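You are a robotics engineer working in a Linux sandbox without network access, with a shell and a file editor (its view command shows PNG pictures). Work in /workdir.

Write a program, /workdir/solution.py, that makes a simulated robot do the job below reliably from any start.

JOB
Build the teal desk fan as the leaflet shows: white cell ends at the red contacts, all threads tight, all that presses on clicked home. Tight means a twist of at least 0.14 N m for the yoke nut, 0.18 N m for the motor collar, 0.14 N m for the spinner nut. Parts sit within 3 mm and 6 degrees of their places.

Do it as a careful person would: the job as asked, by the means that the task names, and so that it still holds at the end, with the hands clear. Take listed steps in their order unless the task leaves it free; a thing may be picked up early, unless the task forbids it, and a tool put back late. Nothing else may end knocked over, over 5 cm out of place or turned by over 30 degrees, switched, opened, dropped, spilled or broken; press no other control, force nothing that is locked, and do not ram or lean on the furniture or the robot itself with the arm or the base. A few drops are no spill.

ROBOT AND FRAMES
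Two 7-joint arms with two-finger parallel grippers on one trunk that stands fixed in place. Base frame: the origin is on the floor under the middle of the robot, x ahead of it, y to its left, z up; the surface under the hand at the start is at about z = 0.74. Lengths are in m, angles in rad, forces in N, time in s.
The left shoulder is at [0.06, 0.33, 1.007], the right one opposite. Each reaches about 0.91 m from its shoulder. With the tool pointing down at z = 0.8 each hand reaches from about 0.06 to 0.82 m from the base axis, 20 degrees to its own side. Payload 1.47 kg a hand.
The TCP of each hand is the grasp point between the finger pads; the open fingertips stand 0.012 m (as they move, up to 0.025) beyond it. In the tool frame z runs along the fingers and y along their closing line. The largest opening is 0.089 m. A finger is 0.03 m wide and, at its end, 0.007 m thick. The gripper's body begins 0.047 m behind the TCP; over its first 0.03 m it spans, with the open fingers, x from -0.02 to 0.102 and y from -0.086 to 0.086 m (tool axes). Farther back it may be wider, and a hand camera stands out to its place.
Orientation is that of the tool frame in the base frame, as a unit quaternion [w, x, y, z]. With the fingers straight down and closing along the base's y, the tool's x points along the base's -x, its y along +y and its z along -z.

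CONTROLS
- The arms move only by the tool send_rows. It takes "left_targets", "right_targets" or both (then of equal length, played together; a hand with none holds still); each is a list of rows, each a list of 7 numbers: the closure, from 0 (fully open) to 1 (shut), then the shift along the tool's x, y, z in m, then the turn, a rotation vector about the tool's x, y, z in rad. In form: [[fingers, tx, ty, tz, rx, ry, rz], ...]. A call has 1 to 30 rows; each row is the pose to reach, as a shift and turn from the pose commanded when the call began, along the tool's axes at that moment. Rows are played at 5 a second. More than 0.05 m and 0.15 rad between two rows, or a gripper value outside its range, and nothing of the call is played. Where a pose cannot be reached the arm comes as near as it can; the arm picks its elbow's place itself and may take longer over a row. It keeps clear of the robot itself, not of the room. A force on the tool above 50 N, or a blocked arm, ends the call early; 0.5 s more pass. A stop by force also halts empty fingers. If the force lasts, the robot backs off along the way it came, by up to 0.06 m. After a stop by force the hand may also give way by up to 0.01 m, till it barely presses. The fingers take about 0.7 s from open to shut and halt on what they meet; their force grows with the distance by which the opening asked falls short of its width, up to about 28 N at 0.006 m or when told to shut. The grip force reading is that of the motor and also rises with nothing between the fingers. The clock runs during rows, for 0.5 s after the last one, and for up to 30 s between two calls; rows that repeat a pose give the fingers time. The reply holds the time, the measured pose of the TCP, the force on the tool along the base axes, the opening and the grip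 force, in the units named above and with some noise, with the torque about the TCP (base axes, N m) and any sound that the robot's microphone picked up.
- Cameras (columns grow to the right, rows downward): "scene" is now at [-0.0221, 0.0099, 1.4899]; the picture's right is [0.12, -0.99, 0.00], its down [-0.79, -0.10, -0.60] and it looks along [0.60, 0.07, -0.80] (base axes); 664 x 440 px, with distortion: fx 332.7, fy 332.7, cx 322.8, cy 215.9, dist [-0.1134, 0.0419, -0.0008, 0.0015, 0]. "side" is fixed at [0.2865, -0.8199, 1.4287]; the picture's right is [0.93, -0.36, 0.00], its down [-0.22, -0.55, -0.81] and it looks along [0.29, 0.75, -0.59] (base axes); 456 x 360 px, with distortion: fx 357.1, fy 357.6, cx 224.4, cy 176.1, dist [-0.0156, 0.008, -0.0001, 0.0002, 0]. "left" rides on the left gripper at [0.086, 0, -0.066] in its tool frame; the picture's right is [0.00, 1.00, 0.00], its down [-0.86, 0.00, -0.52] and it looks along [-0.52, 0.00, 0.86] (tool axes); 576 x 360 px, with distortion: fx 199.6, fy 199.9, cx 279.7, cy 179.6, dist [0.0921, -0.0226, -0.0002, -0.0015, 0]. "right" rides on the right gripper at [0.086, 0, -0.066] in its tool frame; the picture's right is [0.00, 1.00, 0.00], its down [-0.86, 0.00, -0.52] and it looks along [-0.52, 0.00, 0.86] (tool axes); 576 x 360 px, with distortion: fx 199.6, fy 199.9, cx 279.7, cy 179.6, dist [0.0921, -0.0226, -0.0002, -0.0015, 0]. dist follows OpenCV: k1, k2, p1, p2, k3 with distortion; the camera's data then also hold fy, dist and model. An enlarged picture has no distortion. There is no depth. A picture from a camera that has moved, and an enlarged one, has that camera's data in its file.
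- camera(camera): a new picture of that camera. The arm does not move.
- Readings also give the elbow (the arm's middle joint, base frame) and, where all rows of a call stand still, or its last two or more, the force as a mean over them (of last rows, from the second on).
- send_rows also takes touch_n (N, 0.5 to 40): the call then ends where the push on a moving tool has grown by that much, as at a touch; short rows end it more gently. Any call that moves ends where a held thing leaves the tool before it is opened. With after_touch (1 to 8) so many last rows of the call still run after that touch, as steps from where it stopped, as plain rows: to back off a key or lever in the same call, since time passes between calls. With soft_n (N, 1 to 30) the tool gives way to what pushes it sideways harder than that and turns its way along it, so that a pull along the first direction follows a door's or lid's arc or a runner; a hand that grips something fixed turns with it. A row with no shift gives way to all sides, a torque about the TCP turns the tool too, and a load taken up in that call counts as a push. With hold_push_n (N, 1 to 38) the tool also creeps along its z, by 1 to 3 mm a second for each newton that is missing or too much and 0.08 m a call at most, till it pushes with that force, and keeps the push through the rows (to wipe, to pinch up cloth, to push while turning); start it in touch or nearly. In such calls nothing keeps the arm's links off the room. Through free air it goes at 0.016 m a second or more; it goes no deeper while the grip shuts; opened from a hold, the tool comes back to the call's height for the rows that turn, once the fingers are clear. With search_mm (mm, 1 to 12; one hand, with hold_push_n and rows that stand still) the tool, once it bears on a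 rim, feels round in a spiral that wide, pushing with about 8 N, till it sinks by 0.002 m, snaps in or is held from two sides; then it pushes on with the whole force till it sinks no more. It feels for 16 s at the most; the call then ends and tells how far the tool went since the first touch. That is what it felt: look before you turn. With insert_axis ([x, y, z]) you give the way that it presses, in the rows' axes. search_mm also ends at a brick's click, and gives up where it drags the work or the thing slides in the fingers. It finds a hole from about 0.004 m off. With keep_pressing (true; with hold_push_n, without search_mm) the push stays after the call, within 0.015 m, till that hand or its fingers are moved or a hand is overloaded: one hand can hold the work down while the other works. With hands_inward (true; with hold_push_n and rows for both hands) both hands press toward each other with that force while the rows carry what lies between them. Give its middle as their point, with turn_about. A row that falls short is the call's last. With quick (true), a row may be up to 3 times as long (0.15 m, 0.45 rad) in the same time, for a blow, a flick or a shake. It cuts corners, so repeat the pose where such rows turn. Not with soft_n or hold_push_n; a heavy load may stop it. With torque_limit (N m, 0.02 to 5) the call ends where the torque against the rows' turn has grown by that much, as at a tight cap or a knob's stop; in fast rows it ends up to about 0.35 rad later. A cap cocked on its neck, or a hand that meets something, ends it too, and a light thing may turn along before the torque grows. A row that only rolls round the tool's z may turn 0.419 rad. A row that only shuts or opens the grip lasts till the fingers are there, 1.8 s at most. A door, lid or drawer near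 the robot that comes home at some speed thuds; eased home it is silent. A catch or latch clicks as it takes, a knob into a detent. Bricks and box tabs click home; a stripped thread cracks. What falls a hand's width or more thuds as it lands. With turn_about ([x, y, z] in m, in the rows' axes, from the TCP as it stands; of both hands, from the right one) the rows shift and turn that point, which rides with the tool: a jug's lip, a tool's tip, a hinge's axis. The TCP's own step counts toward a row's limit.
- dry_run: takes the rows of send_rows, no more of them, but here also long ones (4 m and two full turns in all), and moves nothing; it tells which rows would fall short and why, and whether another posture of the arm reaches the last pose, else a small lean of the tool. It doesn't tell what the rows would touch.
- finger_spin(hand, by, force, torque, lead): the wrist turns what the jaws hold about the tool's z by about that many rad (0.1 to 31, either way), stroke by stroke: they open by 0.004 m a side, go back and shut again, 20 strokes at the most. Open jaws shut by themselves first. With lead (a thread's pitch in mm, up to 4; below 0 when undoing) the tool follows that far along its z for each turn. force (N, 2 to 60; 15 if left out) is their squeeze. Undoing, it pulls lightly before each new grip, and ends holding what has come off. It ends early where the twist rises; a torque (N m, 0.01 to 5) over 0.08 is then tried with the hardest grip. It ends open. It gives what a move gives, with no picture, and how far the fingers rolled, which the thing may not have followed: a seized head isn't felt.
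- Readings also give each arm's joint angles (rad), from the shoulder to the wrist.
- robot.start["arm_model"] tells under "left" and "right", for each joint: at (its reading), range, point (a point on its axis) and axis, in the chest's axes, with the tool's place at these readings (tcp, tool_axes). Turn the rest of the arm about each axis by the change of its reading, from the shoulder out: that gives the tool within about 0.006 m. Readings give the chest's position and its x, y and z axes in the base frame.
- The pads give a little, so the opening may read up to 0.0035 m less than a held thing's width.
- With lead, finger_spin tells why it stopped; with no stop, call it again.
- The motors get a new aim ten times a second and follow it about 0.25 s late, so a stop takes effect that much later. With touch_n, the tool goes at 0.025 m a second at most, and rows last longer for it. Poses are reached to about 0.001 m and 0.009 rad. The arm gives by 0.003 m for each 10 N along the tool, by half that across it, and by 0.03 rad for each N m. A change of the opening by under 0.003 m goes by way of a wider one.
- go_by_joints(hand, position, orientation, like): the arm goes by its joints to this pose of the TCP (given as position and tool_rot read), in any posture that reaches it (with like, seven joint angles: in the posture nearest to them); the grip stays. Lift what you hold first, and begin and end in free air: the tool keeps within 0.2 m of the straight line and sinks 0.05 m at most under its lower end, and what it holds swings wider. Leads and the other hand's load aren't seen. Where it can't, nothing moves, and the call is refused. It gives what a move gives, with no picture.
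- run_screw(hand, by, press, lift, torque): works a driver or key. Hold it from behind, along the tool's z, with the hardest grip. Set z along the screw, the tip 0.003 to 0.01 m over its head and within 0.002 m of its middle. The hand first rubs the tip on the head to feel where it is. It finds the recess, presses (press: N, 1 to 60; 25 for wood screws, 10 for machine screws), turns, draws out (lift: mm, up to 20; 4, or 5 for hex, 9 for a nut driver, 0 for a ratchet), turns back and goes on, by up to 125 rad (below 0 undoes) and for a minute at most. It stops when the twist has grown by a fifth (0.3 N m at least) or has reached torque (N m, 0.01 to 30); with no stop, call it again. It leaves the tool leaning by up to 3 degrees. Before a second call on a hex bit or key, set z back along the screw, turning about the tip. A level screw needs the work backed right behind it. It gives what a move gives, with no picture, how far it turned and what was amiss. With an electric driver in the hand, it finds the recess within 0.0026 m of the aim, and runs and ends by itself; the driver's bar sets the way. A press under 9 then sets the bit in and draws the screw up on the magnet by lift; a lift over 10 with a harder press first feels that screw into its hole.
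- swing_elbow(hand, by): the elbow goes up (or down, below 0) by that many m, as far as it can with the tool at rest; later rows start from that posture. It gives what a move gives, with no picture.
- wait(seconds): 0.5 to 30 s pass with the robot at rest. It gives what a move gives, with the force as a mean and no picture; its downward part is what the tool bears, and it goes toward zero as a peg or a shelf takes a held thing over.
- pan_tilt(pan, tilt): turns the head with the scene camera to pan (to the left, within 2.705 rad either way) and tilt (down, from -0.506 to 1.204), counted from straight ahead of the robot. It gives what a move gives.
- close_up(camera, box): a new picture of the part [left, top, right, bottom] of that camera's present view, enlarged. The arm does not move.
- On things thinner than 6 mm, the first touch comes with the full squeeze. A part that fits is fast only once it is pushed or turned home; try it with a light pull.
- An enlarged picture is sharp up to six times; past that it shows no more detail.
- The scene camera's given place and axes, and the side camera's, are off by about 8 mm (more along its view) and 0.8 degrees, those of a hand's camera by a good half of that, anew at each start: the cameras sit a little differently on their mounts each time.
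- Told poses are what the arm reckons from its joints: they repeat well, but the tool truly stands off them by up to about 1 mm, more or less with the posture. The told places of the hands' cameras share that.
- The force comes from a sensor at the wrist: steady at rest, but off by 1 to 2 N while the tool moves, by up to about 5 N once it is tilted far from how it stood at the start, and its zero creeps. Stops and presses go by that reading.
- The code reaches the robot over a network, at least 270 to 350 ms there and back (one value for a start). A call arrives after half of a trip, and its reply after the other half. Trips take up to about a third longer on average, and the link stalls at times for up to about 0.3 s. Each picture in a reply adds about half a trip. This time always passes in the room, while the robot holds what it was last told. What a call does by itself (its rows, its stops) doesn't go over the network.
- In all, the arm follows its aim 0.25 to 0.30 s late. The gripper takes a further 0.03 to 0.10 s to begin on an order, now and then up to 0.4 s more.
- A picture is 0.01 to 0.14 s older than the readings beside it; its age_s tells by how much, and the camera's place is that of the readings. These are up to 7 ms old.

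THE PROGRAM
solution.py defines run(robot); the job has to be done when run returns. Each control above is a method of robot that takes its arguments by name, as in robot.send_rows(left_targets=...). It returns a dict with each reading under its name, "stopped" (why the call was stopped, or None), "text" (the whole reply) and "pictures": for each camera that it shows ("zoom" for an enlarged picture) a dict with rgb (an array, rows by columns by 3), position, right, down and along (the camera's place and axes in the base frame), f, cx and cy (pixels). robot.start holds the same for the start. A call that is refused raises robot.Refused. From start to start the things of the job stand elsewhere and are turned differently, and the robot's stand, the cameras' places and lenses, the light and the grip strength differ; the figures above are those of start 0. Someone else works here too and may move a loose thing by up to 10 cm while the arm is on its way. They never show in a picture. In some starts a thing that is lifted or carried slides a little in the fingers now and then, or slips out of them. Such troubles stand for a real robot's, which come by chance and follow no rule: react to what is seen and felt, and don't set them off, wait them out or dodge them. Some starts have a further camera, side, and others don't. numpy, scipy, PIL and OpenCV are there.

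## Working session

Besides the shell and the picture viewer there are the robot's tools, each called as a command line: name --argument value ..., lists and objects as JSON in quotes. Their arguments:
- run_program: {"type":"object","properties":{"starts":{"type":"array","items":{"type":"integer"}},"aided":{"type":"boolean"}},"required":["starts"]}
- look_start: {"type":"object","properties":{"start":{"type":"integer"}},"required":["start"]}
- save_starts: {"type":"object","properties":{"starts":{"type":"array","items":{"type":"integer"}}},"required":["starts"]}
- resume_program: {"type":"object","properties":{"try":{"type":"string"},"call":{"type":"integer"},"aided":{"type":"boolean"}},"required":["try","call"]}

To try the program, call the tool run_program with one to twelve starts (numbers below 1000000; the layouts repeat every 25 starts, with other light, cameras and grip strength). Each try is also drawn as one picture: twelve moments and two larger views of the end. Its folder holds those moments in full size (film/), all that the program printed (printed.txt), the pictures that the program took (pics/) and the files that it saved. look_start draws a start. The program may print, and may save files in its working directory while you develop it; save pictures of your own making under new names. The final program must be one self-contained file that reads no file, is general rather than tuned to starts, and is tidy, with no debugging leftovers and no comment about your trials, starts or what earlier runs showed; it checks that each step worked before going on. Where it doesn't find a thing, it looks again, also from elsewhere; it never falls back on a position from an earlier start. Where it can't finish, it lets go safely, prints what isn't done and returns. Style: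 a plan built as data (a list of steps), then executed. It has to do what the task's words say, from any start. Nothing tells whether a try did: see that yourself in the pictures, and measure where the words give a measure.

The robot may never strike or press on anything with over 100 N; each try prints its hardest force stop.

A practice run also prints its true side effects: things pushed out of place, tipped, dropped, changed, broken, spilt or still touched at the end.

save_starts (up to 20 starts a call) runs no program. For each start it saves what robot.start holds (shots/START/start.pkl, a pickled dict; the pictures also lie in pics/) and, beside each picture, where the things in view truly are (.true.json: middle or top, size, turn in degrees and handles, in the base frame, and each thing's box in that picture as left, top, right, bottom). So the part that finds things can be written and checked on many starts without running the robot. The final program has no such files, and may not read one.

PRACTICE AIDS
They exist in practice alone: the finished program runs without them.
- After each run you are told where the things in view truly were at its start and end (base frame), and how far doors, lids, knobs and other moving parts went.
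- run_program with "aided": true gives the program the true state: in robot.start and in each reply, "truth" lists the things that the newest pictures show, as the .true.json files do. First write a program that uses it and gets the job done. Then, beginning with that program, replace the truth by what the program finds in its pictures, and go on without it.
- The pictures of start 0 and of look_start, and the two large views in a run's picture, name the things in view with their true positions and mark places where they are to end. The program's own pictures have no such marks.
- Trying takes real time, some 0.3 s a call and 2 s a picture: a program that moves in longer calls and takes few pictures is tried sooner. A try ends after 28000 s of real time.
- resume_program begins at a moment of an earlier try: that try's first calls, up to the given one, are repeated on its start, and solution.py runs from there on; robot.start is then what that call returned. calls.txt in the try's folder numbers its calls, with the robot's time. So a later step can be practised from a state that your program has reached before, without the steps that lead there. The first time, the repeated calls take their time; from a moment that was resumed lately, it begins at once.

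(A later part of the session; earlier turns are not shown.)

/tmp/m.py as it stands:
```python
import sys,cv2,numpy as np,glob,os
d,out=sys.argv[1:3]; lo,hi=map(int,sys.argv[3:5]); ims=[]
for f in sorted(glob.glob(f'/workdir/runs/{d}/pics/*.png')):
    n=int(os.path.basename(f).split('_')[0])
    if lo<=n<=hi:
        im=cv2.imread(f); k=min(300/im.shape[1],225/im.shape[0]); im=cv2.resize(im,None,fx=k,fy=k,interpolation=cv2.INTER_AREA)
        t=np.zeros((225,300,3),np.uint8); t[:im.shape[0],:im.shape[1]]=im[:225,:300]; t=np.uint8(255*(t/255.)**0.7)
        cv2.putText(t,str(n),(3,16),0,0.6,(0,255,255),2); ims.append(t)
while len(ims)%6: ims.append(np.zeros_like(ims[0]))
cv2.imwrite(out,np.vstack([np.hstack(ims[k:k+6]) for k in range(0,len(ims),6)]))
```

View /workdir/v/m1.png

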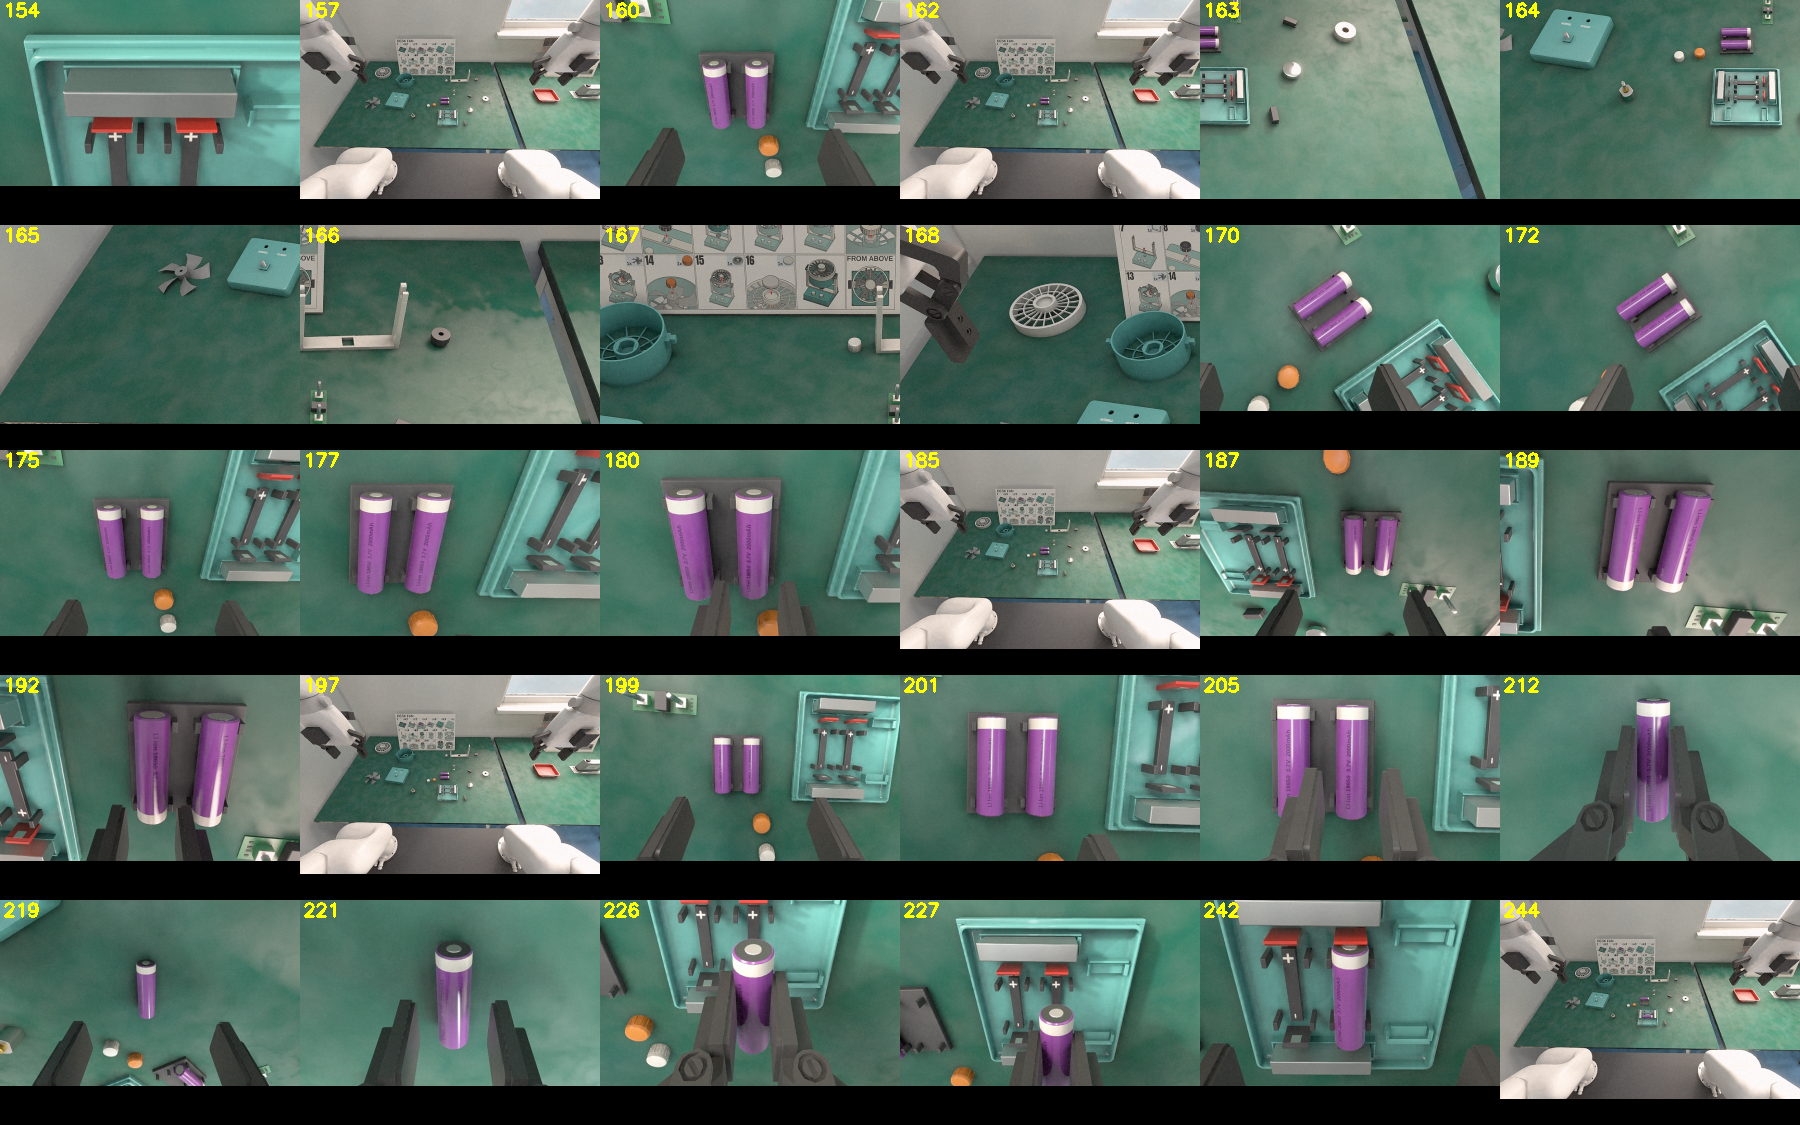

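```bash
cd /workdir/runs; for r in 033 034 035 036 037 039 040 042; do n=$(ls -d ${r}_start* 2>/dev/null | wc -l); echo "run $r ($n): $(grep -c 'did not get the cell' ${r}_start*/printed.txt 2>/dev/null | grep -v ':0' | sed 's/\/printed.txt//' | tr '\n' ' ')"; done; grep -h "shut cell" 03[679]_start*/log.txt 040_start*/log.txt | awk '$5>19.9 || $5<15 || /stopped/' | cut -c1-140; grep -n "def on_rack" -A8 ../src/world.py; grep -n "def kit" -A5 ../src/world.py; cd ..; python /tmp/m.py 042_start171 v/m1.png 587 671
```

```text
run 033 (12): 033_start100:2 
run 034 (12): 034_start113:8 
run 035 (8): 
run 036 (12): 036_start113:4 036_start124:1 036_start125:2 
run 037 (12): 037_start138:2 
run 039 (12): 039_start149:2 039_start150:2 
run 040 (8): 040_start159:1 
run 042 (12): 042_start171:4 042_start174:3 042_start175:2 
[176 324s] shut cell2 26.00 18.40 [0.  0.  0.1] None 
[187 343s] shut cell2 21.70 18.40 [-0.4 -0.2  0.9] stopped in row 1 (right hand): the force on the tool changed by as much as was asked; the
[198 361s] shut cell2 21.70 18.40 [-0.3 -0.1  1.4] stopped in row 1 (left hand): the force on the tool changed by as much as was asked; the 
[209 381s] shut cell2 20.80 18.40 [-0.6 -0.1  1.2] stopped in row 1 (left hand): the force on the tool changed by as much as was asked; the 
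[157 289s] shut cell2 21.20 18.40 [-0.1  0.   2. ] stopped in row 1 (right hand): the force on the tool changed by as much as was asked; the
[159 285s] shut cell2 21.50 18.40 [0.1 0.2 0.6] stopped in row 1 (right hand): the force on the tool changed by as much as was asked; the co
[170 302s] shut cell2 21.20 18.40 [0.2 0.3 0.7] stopped in row 1 (right hand): the force on the tool changed by as much as was asked; the co
[178 337s] shut cell2 25.90 18.40 [ 0.1  0.3 -0.4] None 
[189 356s] shut cell2 21.30 18.40 [-0.5  0.6  0.7] stopped in row 1 (right hand): the force on the tool changed by as much as was asked; the
[157 270s] shut cell2 21.70 18.40 [-0.1 -0.3  2.1] stopped in row 1 (right hand): the force on the tool changed by as much as was asked; the
[168 289s] shut cell2 21.70 18.40 [-0.3 -0.3  2.2] stopped in row 1 (right hand): the force on the tool changed by as much as was asked; the
[217 373s] shut cell2 21.60 18.40 [0.4 0.5 1.8] stopped in row 1 (right hand): the force on the tool changed by as much as was asked; the co
[228 391s] shut cell2 21.30 18.40 [-0.1 -0.1  1.5] stopped in row 1 (right hand): the force on the tool changed by as much as was asked; the
[142 252s] shut cell2 25.40 18.40 [-0.1 -0.1  0.2] None 
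99:    def on_rack(self, T):
100-        """Whether a cell at T overlaps the rack."""
101-        rack = self.parts["rack"].pose
102-        axis = apply(T, [(x * MM, 0, 0) for x in (-22, 0, 22)])
103-        return rack is not None and np.all(np.abs(apply(inv(rack), axis)[:, :2]) < RACK.corners.max(0)[:2], 1).any()
104-
105-    def kit(self, part):
106-        """A part, and what may be as close to the fingers as it is: for a cell, the rack and what lies in that."""
107-        if part.shape is not CELL:
105:    def kit(self, part):
106-        """A part, and what may be as close to the fingers as it is: for a cell, the rack and what lies in that."""
107-        if part.shape is not CELL:
108-            return {part}
109-        return {part, self.parts["rack"], *(other for other in self.loose() if other.shape is CELL and other.aslant)}
110-
```

View /workdir/v/m1.png

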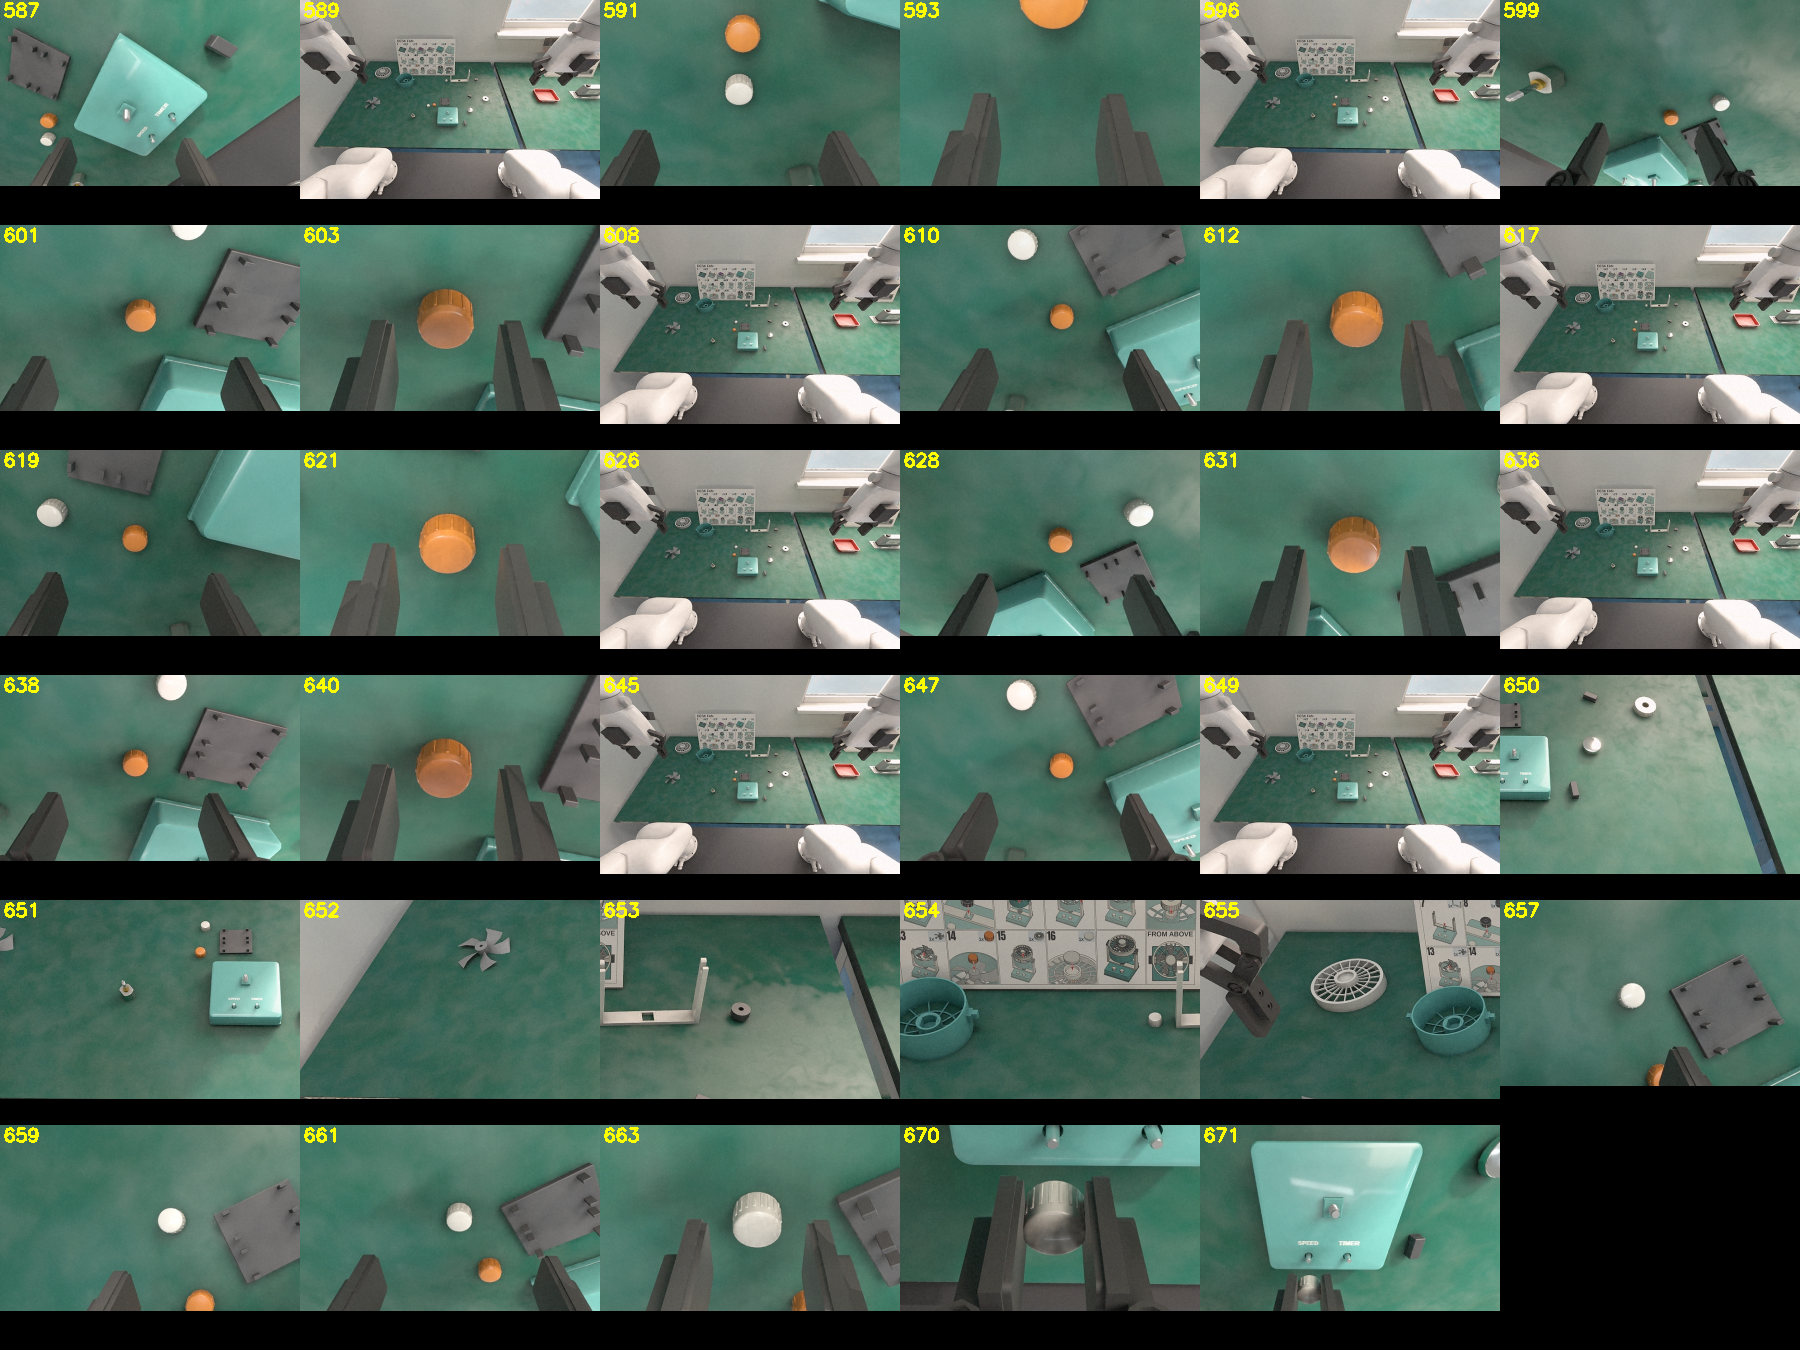

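```bash
cd /workdir; python - <<'E'
import glob,os,cv2,numpy as np
rows=[]
for d in sorted(glob.glob('runs/042_start*')):
    fs={int(os.path.basename(f).split('_')[0]):f for f in glob.glob(d+'/pics/*_zoom.png')}
    ns=sorted(fs); gaps=sorted(((b-a,b) for a,b in zip(ns,ns[1:])),reverse=True)[:3]
    picks=sorted(b for _,b in gaps)+[ns[-1]]; row=[]
    for n in picks:
        im=cv2.imread(fs[n]); k=min(230/im.shape[1],180/im.shape[0]); im=cv2.resize(im,None,fx=k,fy=k,interpolation=cv2.INTER_AREA)
        t=np.zeros((170,230,3),np.uint8); t[:min(170,im.shape[0]),:im.shape[1]]=im[:170,:230]; t=np.uint8(255*(t/255.)**0.7)
        cv2.putText(t,f'{d[-3:]}/{n}',(3,14),0,0.45,(0,255,255),1); row.append(t)
    rows.append(np.hstack(row))
cv2.imwrite('v/m1.png',np.vstack([np.hstack(rows[k:k+2]) for k in range(0,12,2)]))
E
grep -h "slipped" runs/042_start*/printed.txt | wc -l; grep -l "slipped" runs/042_start*/printed.txt | wc -l; grep -h "Not done\|All steps" runs/042_start*/printed.txt | sort | uniq -c; for d in runs/042_start*; do cmp $d/solution.py solution.py; done; grep -n -i "trace\|start[0-9]\|trial\|debug\|pickle\|imwrite\|open(" solution.py
```

```text
8
4
     12 All steps are done.
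635:TRIALS = np.vstack([np.zeros(6), qmc.Halton(6, seed=0).random(4000) * 2 - 1])
644:    trials = 3 * TRIALS[:, np.argsort(np.argsort(-sizes))] * spread
649:    moves = trials @ slopes / view.STEP
654:        other = fit(shape, [picture], T, spread, MM, frame, trials[k])
656:        merits[np.linalg.norm((trials - trials[k]) * (1, 1, 1, *[shape.radius] * 3), axis=1) < 1.5 * MM] = 0
```

View /workdir/v/m1.png

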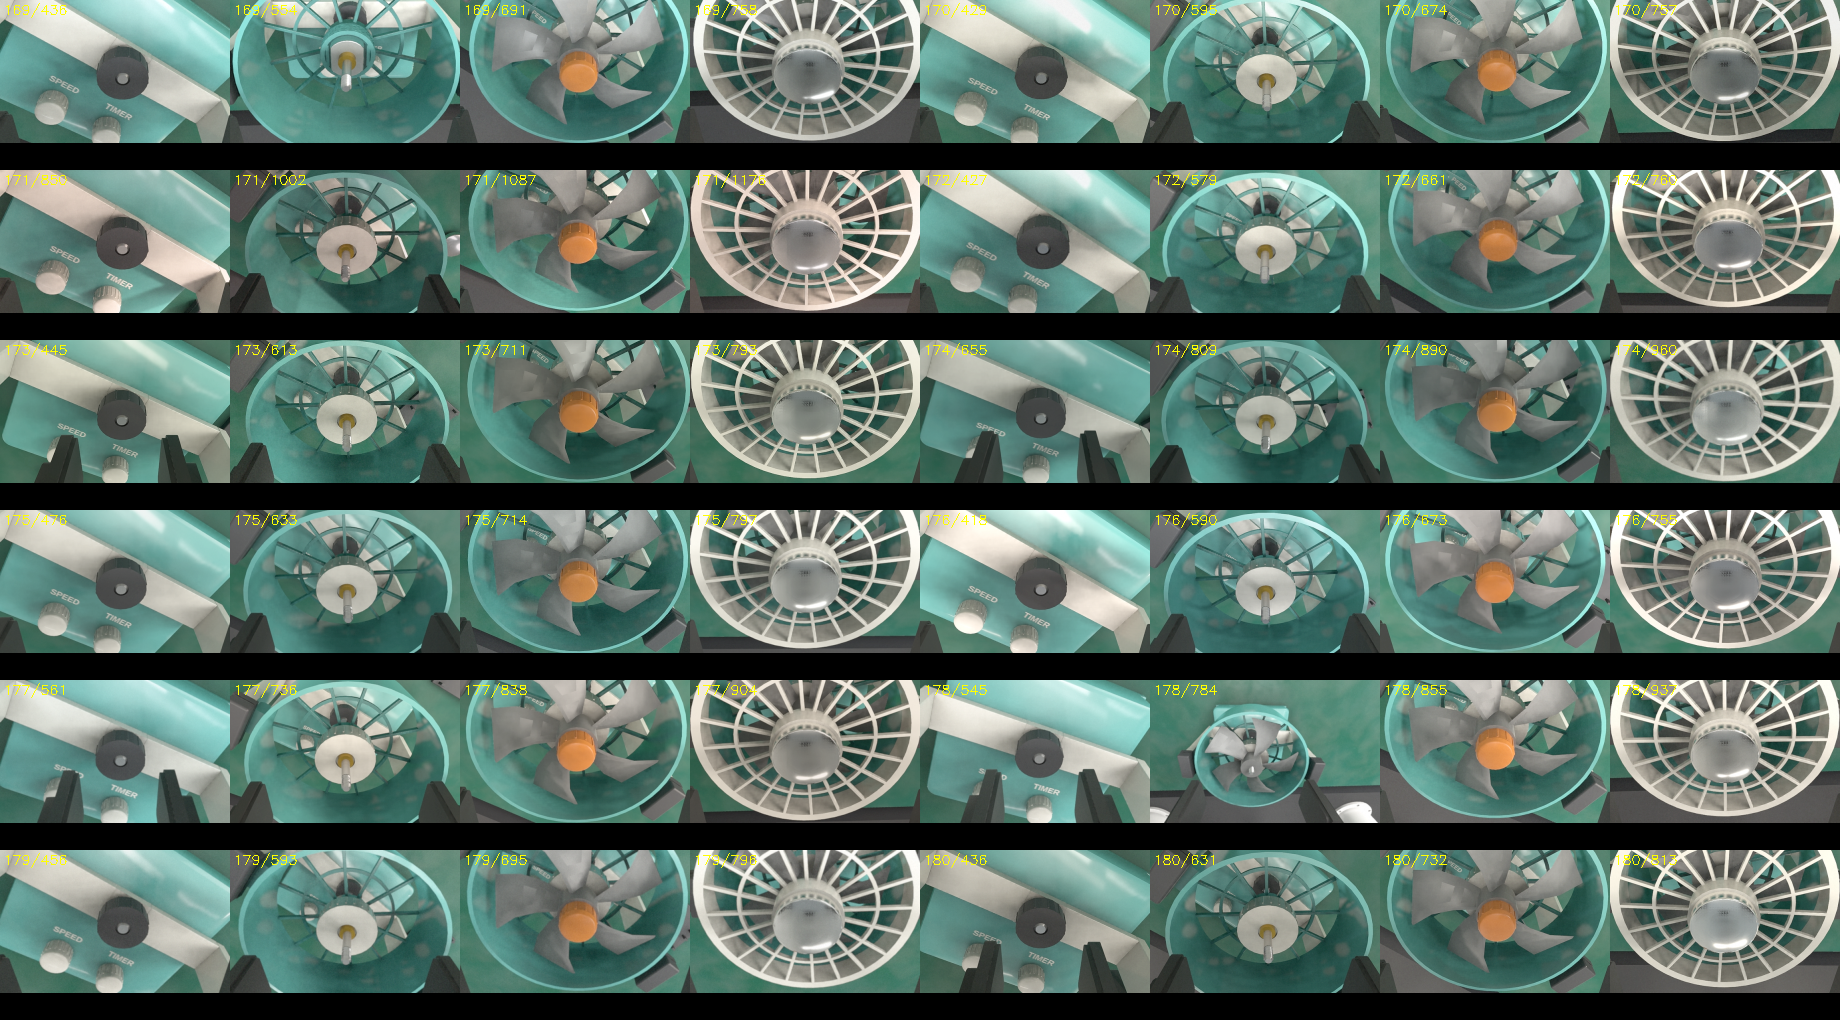

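```bash
cd /workdir && cmp solution.py dev/final_1500.py && echo same && ls -d */ | head -30 && ls -d tries/* 2>/dev/null | tail -16; find . -maxdepth 3 -type d -name "*169*" | head; find . -maxdepth 3 -type d -name "*178*" | head
```

```text
same
dev/
pics/
runs/
shots/
src/
src_0148/
src_0320/
src_0515/
src_0815/
src_0910/
src_1005/
src_1210/
src_1335/
src_1500/
start0/
v/
./runs/042_start169
./runs/042_start178
```

```bash
cd /workdir/runs && for s in 169 178; do echo "== $s"; ls 042_start$s; cat 042_start$s/printed.txt | head -60; ls 042_start$s/pics | wc -l; ls 042_start$s/pics | grep png | tr '\n' ' '; echo; done; grep -n -i "collar" ../solution.py | head -20
```

```text
== 169
calls.txt
film
film.png
pics
printed.txt
solution.py
All steps are done.
308
000_left.png 000_right.png 000_scene.png 000_side.png 005_zoom.png 006_zoom.png 007_zoom.png 008_zoom.png 009_zoom.png 010_zoom.png 011_zoom.png 012_zoom.png 031_zoom.png 033_zoom.png 036_zoom.png 038_zoom.png 041_zoom.png 042_zoom.png 047_zoom.png 049_zoom.png 052_zoom.png 054_zoom.png 055_zoom.png 058_zoom.png 061_zoom.png 069_zoom.png 076_zoom.png 078_zoom.png 081_zoom.png 088_zoom.png 089_zoom.png 102_zoom.png 105_zoom.png 107_zoom.png 109_zoom.png 116_zoom.png 117_zoom.png 135_zoom.png 137_zoom.png 139_zoom.png 141_zoom.png 148_zoom.png 149_zoom.png 164_zoom.png 167_zoom.png 169_zoom.png 171_zoom.png 177_zoom.png 178_zoom.png 193_zoom.png 195_zoom.png 197_zoom.png 199_zoom.png 206_zoom.png 207_zoom.png 219_zoom.png 221_zoom.png 223_zoom.png 226_zoom.png 232_zoom.png 233_zoom.png 244_zoom.png 246_zoom.png 248_zoom.png 250_zoom.png 257_zoom.png 258_zoom.png 277_zoom.png 279_zoom.png 281_zoom.png 283_zoom.png 290_zoom.png 291_zoom.png 309_zoom.png 311_zoom.png 313_zoom.png 315_zoom.png 323_zoom.png 329_zoom.png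 331_zoom.png 337_zoom.png 338_zoom.png 350_zoom.png 352_zoom.png 355_zoom.png 357_zoom.png 362_zoom.png 363_zoom.png 373_zoom.png 374_zoom.png 436_zoom.png 439_zoom.png 441_zoom.png 443_zoom.png 450_zoom.png 451_zoom.png 461_zoom.png 463_zoom.png 465_zoom.png 467_zoom.png 474_zoom.png 475_zoom.png 485_zoom.png 487_zoom.png 489_zoom.png 491_zoom.png 497_zoom.png 498_zoom.png 510_zoom.png 512_zoom.png 514_zoom.png 516_zoom.png 522_zoom.png 523_zoom.png 554_zoom.png 556_zoom.png 558_zoom.png 560_zoom.png 567_zoom.png 568_zoom.png 596_zoom.png 598_zoom.png 600_zoom.png 602_zoom.png 609_zoom.png 610_zoom.png 621_zoom.png 623_zoom.png 625_zoom.png 627_zoom.png 632_zoom.png 638_zoom.png 641_zoom.png 647_zoom.png 648_zoom.png 691_zoom.png 693_zoom.png 694_zoom.png 696_zoom.png 703_zoom.png 705_zoom.png 712_zoom.png 713_zoom.png 716_zoom.png 718_zoom.png 723_zoom.png 724_zoom.png 735_zoom.png 737_zoom.png 739_zoom.png 741_zoom.png 747_zoom.png 748_zoom.png 758_zoom.png 
== 178
calls.txt
film
film.png
pics
printed.txt
solution.py
cell: the cell1 has slipped out of the fingers
dial board: the board has slipped out of the fingers
drum: the drum has slipped out of the fingers
All steps are done.
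408
000_left.png 000_right.png 000_scene.png 000_side.png 005_zoom.png 006_zoom.png 007_zoom.png 008_zoom.png 009_zoom.png 010_zoom.png 011_zoom.png 012_zoom.png 031_zoom.png 033_zoom.png 036_zoom.png 038_zoom.png 041_zoom.png 042_zoom.png 047_zoom.png 049_zoom.png 052_zoom.png 054_zoom.png 055_zoom.png 058_zoom.png 061_zoom.png 066_zoom.png 074_zoom.png 076_zoom.png 085_zoom.png 092_zoom.png 094_zoom.png 096_zoom.png 103_zoom.png 104_zoom.png 118_zoom.png 120_zoom.png 122_zoom.png 124_zoom.png 130_zoom.png 131_zoom.png 144_zoom.png 147_zoom.png 149_zoom.png 151_zoom.png 158_zoom.png 159_zoom.png 179_zoom.png 182_zoom.png 184_zoom.png 186_zoom.png 194_zoom.png 195_zoom.png 196_zoom.png 197_zoom.png 198_zoom.png 199_zoom.png 200_zoom.png 202_zoom.png 204_zoom.png 207_zoom.png 209_zoom.png 215_zoom.png 216_zoom.png 232_zoom.png 234_zoom.png 237_zoom.png 239_zoom.png 247_zoom.png 248_zoom.png 249_zoom.png 251_zoom.png 252_zoom.png 253_zoom.png 254_zoom.png 256_zoom.png 258_zoom.png 260_zoom.png 262_zoom.png 271_zoom.png 280_zoom.png 284_zoom.png 286_zoom.png 297_zoom.png 304_zoom.png 306_zoom.png 313_zoom.png 314_zoom.png 324_zoom.png 326_zoom.png 329_zoom.png 331_zoom.png 337_zoom.png 338_zoom.png 349_zoom.png 351_zoom.png 353_zoom.png 355_zoom.png 361_zoom.png 362_zoom.png 379_zoom.png 381_zoom.png 383_zoom.png 385_zoom.png 391_zoom.png 392_zoom.png 408_zoom.png 410_zoom.png 412_zoom.png 415_zoom.png 421_zoom.png 427_zoom.png 429_zoom.png 435_zoom.png 436_zoom.png 447_zoom.png 449_zoom.png 451_zoom.png 453_zoom.png 461_zoom.png 468_zoom.png 470_zoom.png 476_zoom.png 477_zoom.png 545_zoom.png 549_zoom.png 551_zoom.png 553_zoom.png 562_zoom.png 563_zoom.png 564_zoom.png 565_zoom.png 566_zoom.png 567_zoom.png 568_zoom.png 570_zoom.png 572_zoom.png 574_zoom.png 576_zoom.png 582_zoom.png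 583_zoom.png 594_zoom.png 596_zoom.png 598_zoom.png 600_zoom.png 606_zoom.png 607_zoom.png 617_zoom.png 619_zoom.png 621_zoom.png 624_zoom.png 629_zoom.png 630_zoom.png 640_zoom.png 642_zoom.png 644_zoom.png 646_zoom.png 652_zoom.png 653_zoom.png 665_zoom.png 667_zoom.png 669_zoom.png 671_zoom.png 676_zoom.png 682_zoom.png 684_zoom.png 690_zoom.png 691_zoom.png 724_zoom.png 726_zoom.png 728_zoom.png 730_zoom.png 736_zoom.png 737_zoom.png 784_zoom.png 786_zoom.png 788_zoom.png 790_zoom.png 796_zoom.png 802_zoom.png 805_zoom.png 811_zoom.png 812_zoom.png 855_zoom.png 857_zoom.png 858_zoom.png 861_zoom.png 868_zoom.png 870_zoom.png 877_zoom.png 878_zoom.png 880_zoom.png 882_zoom.png 887_zoom.png 893_zoom.png 895_zoom.png 901_zoom.png 902_zoom.png 913_zoom.png 915_zoom.png 917_zoom.png 919_zoom.png 925_zoom.png 926_zoom.png 937_zoom.png 
392:COLLAR = Shape(0, Solid(disc(46.3), 12, 15, "light", [disc(14.8)], side=0, foot=0),
449:    COLLAR: [(90, 0), (180, 0)],
457:              COLLAR: (disc(35), disc(42.5), 0), CLIP: (disc(1) * (7, 24), disc(1) * (11, 30), 0)}
1245:             cell1=CELL, cell2=CELL, rack=RACK, board=BOARD, collar=COLLAR, motor=MOTOR, spinner=SPINNER,
1753:    COLLAR: [Grip(46.3, 4)],
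1777:HANDLES = {YOKE: (1, 2), BOARD: (0, 1, 4, 5), CLIP: (1,), MOTOR: (0, 2), COLLAR: (1,)}
2760:    Step("motor collar", "screw_on", COLLAR, "motor", flat_mm(0, 0, 9.8), 46 * MM, (0.02, 0.02),
```

```bash
cd /workdir/runs && for s in 169 178; do echo "== $s"; grep -n -i "finger_spin\|close_up\|camera" 042_start$s/calls.txt | cut -c1-170 | tail -90; done
```

```text
== 169
218:218 368.6 s close_up
224:224 377.8 s close_up
225:225 378.4 s close_up
243:243 399.0 s close_up
245:245 402.1 s close_up
247:247 405.1 s close_up
249:249 408.6 s close_up
255:255 417.9 s close_up
256:256 418.6 s close_up
273:273 438.5 s close_up
275:275 441.6 s close_up
277:277 444.7 s close_up
279:279 448.8 s close_up
286:286 461.2 s close_up
292:292 472.2 s close_up
294:294 476.7 s close_up
299:299 485.1 s close_up
300:300 486.9 s close_up
312:312 503.4 s close_up
314:314 506.2 s close_up
316:316 509.3 s close_up
318:318 512.4 s close_up
323:323 519.0 s close_up
324:324 519.6 s close_up
334:334 533.3 s close_up
335:335 534.0 s close_up
392:392 682.2 s close_up
395:395 687.3 s close_up
397:397 690.8 s close_up
399:399 694.6 s close_up
405:405 704.8 s close_up
406:406 705.9 s close_up
416:416 722.6 s close_up
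418:418 725.7 s close_up
420:420 728.8 s close_up
422:422 732.6 s close_up
428:428 741.2 s close_up
429:429 741.9 s close_up
439:439 755.0 s close_up
441:441 758.7 s close_up
443:443 762.8 s close_up
445:445 765.9 s close_up
450:450 773.8 s close_up
451:451 774.5 s close_up
463:463 789.3 s close_up
465:465 792.0 s close_up
467:467 795.8 s close_up
469:469 798.9 s close_up
475:475 809.0 s close_up
476:476 809.6 s close_up
506:506 843.2 s close_up
508:508 846.1 s close_up
510:510 849.2 s close_up
512:512 852.4 s close_up
518:518 861.1 s close_up
519:519 861.7 s close_up
546:546 941.0 s close_up
548:548 944.0 s close_up
550:550 946.9 s close_up
552:552 950.9 s close_up
558:558 960.0 s close_up
559:559 960.9 s close_up
570:570 976.9 s close_up
572:572 979.8 s close_up
574:574 983.4 s close_up
576:576 986.6 s close_up
581:581 994.5 s close_up
587:587 1004.8 s close_up
589:589 1007.9 s close_up
595:595 1016.5 s close_up
596:596 1017.2 s close_up
637:637 1133.8 s close_up
639:639 1136.6 s close_up
640:640 1137.1 s close_up
642:642 1144.4 s close_up
649:649 1155.0 s close_up
651:651 1162.2 s close_up
658:658 1173.1 s close_up
659:659 1177.7 s close_up
661:661 1181.5 s close_up
663:663 1185.7 s close_up
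668:668 1194.3 s close_up
669:669 1195.3 s close_up
680:680 1211.0 s close_up
682:682 1214.3 s close_up
684:684 1217.5 s close_up
686:686 1220.7 s close_up
692:692 1229.4 s close_up
693:693 1230.0 s close_up
703:703 1243.5 s close_up
== 178
402:402 658.2 s close_up
404:404 661.1 s close_up
406:406 665.5 s close_up
408:408 669.5 s close_up
415:415 681.1 s close_up
422:422 691.0 s close_up
424:424 694.2 s close_up
430:430 702.8 s close_up
431:431 703.4 s close_up
495:495 860.8 s close_up
499:499 867.5 s close_up
501:501 870.9 s close_up
503:503 874.5 s close_up
511:511 888.9 s close_up
512:512 889.7 s close_up
513:513 890.2 s close_up
514:514 890.8 s close_up
515:515 891.2 s close_up
516:516 891.7 s close_up
517:517 892.2 s close_up
519:519 896.4 s close_up
521:521 898.3 s close_up
523:523 901.7 s close_up
525:525 905.5 s close_up
531:531 916.5 s close_up
532:532 917.6 s close_up
542:542 934.7 s close_up
544:544 937.6 s close_up
546:546 940.8 s close_up
548:548 943.9 s close_up
554:554 953.4 s close_up
555:555 954.1 s close_up
565:565 968.1 s close_up
567:567 971.0 s close_up
569:569 974.0 s close_up
571:571 977.3 s close_up
576:576 985.0 s close_up
577:577 985.9 s close_up
587:587 999.3 s close_up
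589:589 1002.1 s close_up
591:591 1005.5 s close_up
593:593 1008.7 s close_up
599:599 1019.6 s close_up
600:600 1020.3 s close_up
611:611 1035.3 s close_up
613:613 1038.2 s close_up
615:615 1046.5 s close_up
617:617 1050.0 s close_up
622:622 1057.4 s close_up
628:628 1066.7 s close_up
630:630 1069.8 s close_up
636:636 1079.1 s close_up
637:637 1079.8 s close_up
668:668 1161.9 s close_up
670:670 1165.4 s close_up
672:672 1168.5 s close_up
674:674 1172.6 s close_up
680:680 1181.6 s close_up
681:681 1182.4 s close_up
727:727 1234.0 s close_up
729:729 1237.0 s close_up
731:731 1241.3 s close_up
733:733 1244.6 s close_up
739:739 1254.5 s close_up
745:745 1265.1 s close_up
747:747 1268.3 s close_up
753:753 1277.1 s close_up
754:754 1277.8 s close_up
796:796 1397.3 s close_up
798:798 1400.1 s close_up
799:799 1400.6 s close_up
801:801 1406.7 s close_up
808:808 1417.6 s close_up
810:810 1424.2 s close_up
817:817 1434.8 s close_up
818:818 1439.4 s close_up
820:820 1442.8 s close_up
822:822 1446.9 s close_up
827:827 1454.9 s close_up
833:833 1464.0 s close_up
835:835 1468.3 s close_up
841:841 1477.3 s close_up
842:842 1478.2 s close_up
852:852 1492.8 s close_up
854:854 1496.0 s close_up
856:856 1499.3 s close_up
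858:858 1502.2 s close_up
864:864 1510.0 s close_up
865:865 1510.7 s close_up
876:876 1524.4 s close_up
```

```bash
cd /workdir && python3 - <<'E'
from PIL import Image, ImageDraw
sets={169:[567,568,596,598,609,610,647,648],178:[736,737,784,786,796,802,811,812]}
W=330
im=Image.new('RGB',(4*W,4*260),'white')
k=0
for s,ns in sets.items():
    for n in ns:
        p=Image.open(f'runs/042_start{s}/pics/{n:03d}_zoom.png').convert('RGB')
        p.thumbnail((W-4,256))
        d=ImageDraw.Draw(p); d.rectangle((0,0,70,14),fill='black'); d.text((2,2),f'{s}/{n}',fill='yellow')
        im.paste(p,((k%4)*W,(k//4)*260)); k+=1
im.save('v/collar_last.png')
E
```

```text
(no output)
```

View /workdir/v/collar_last.png

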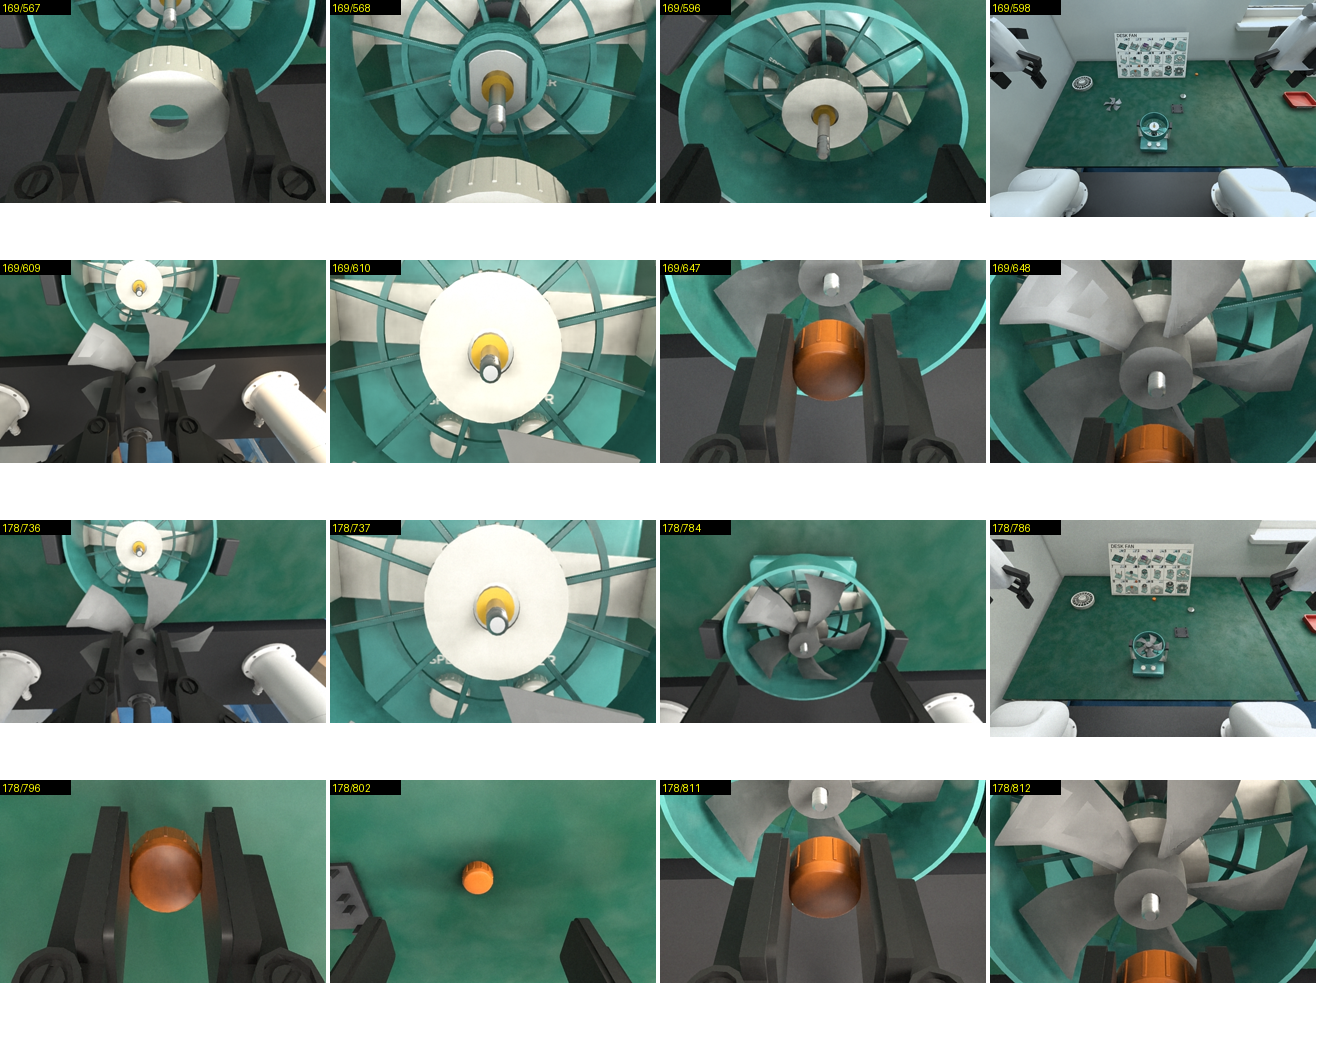

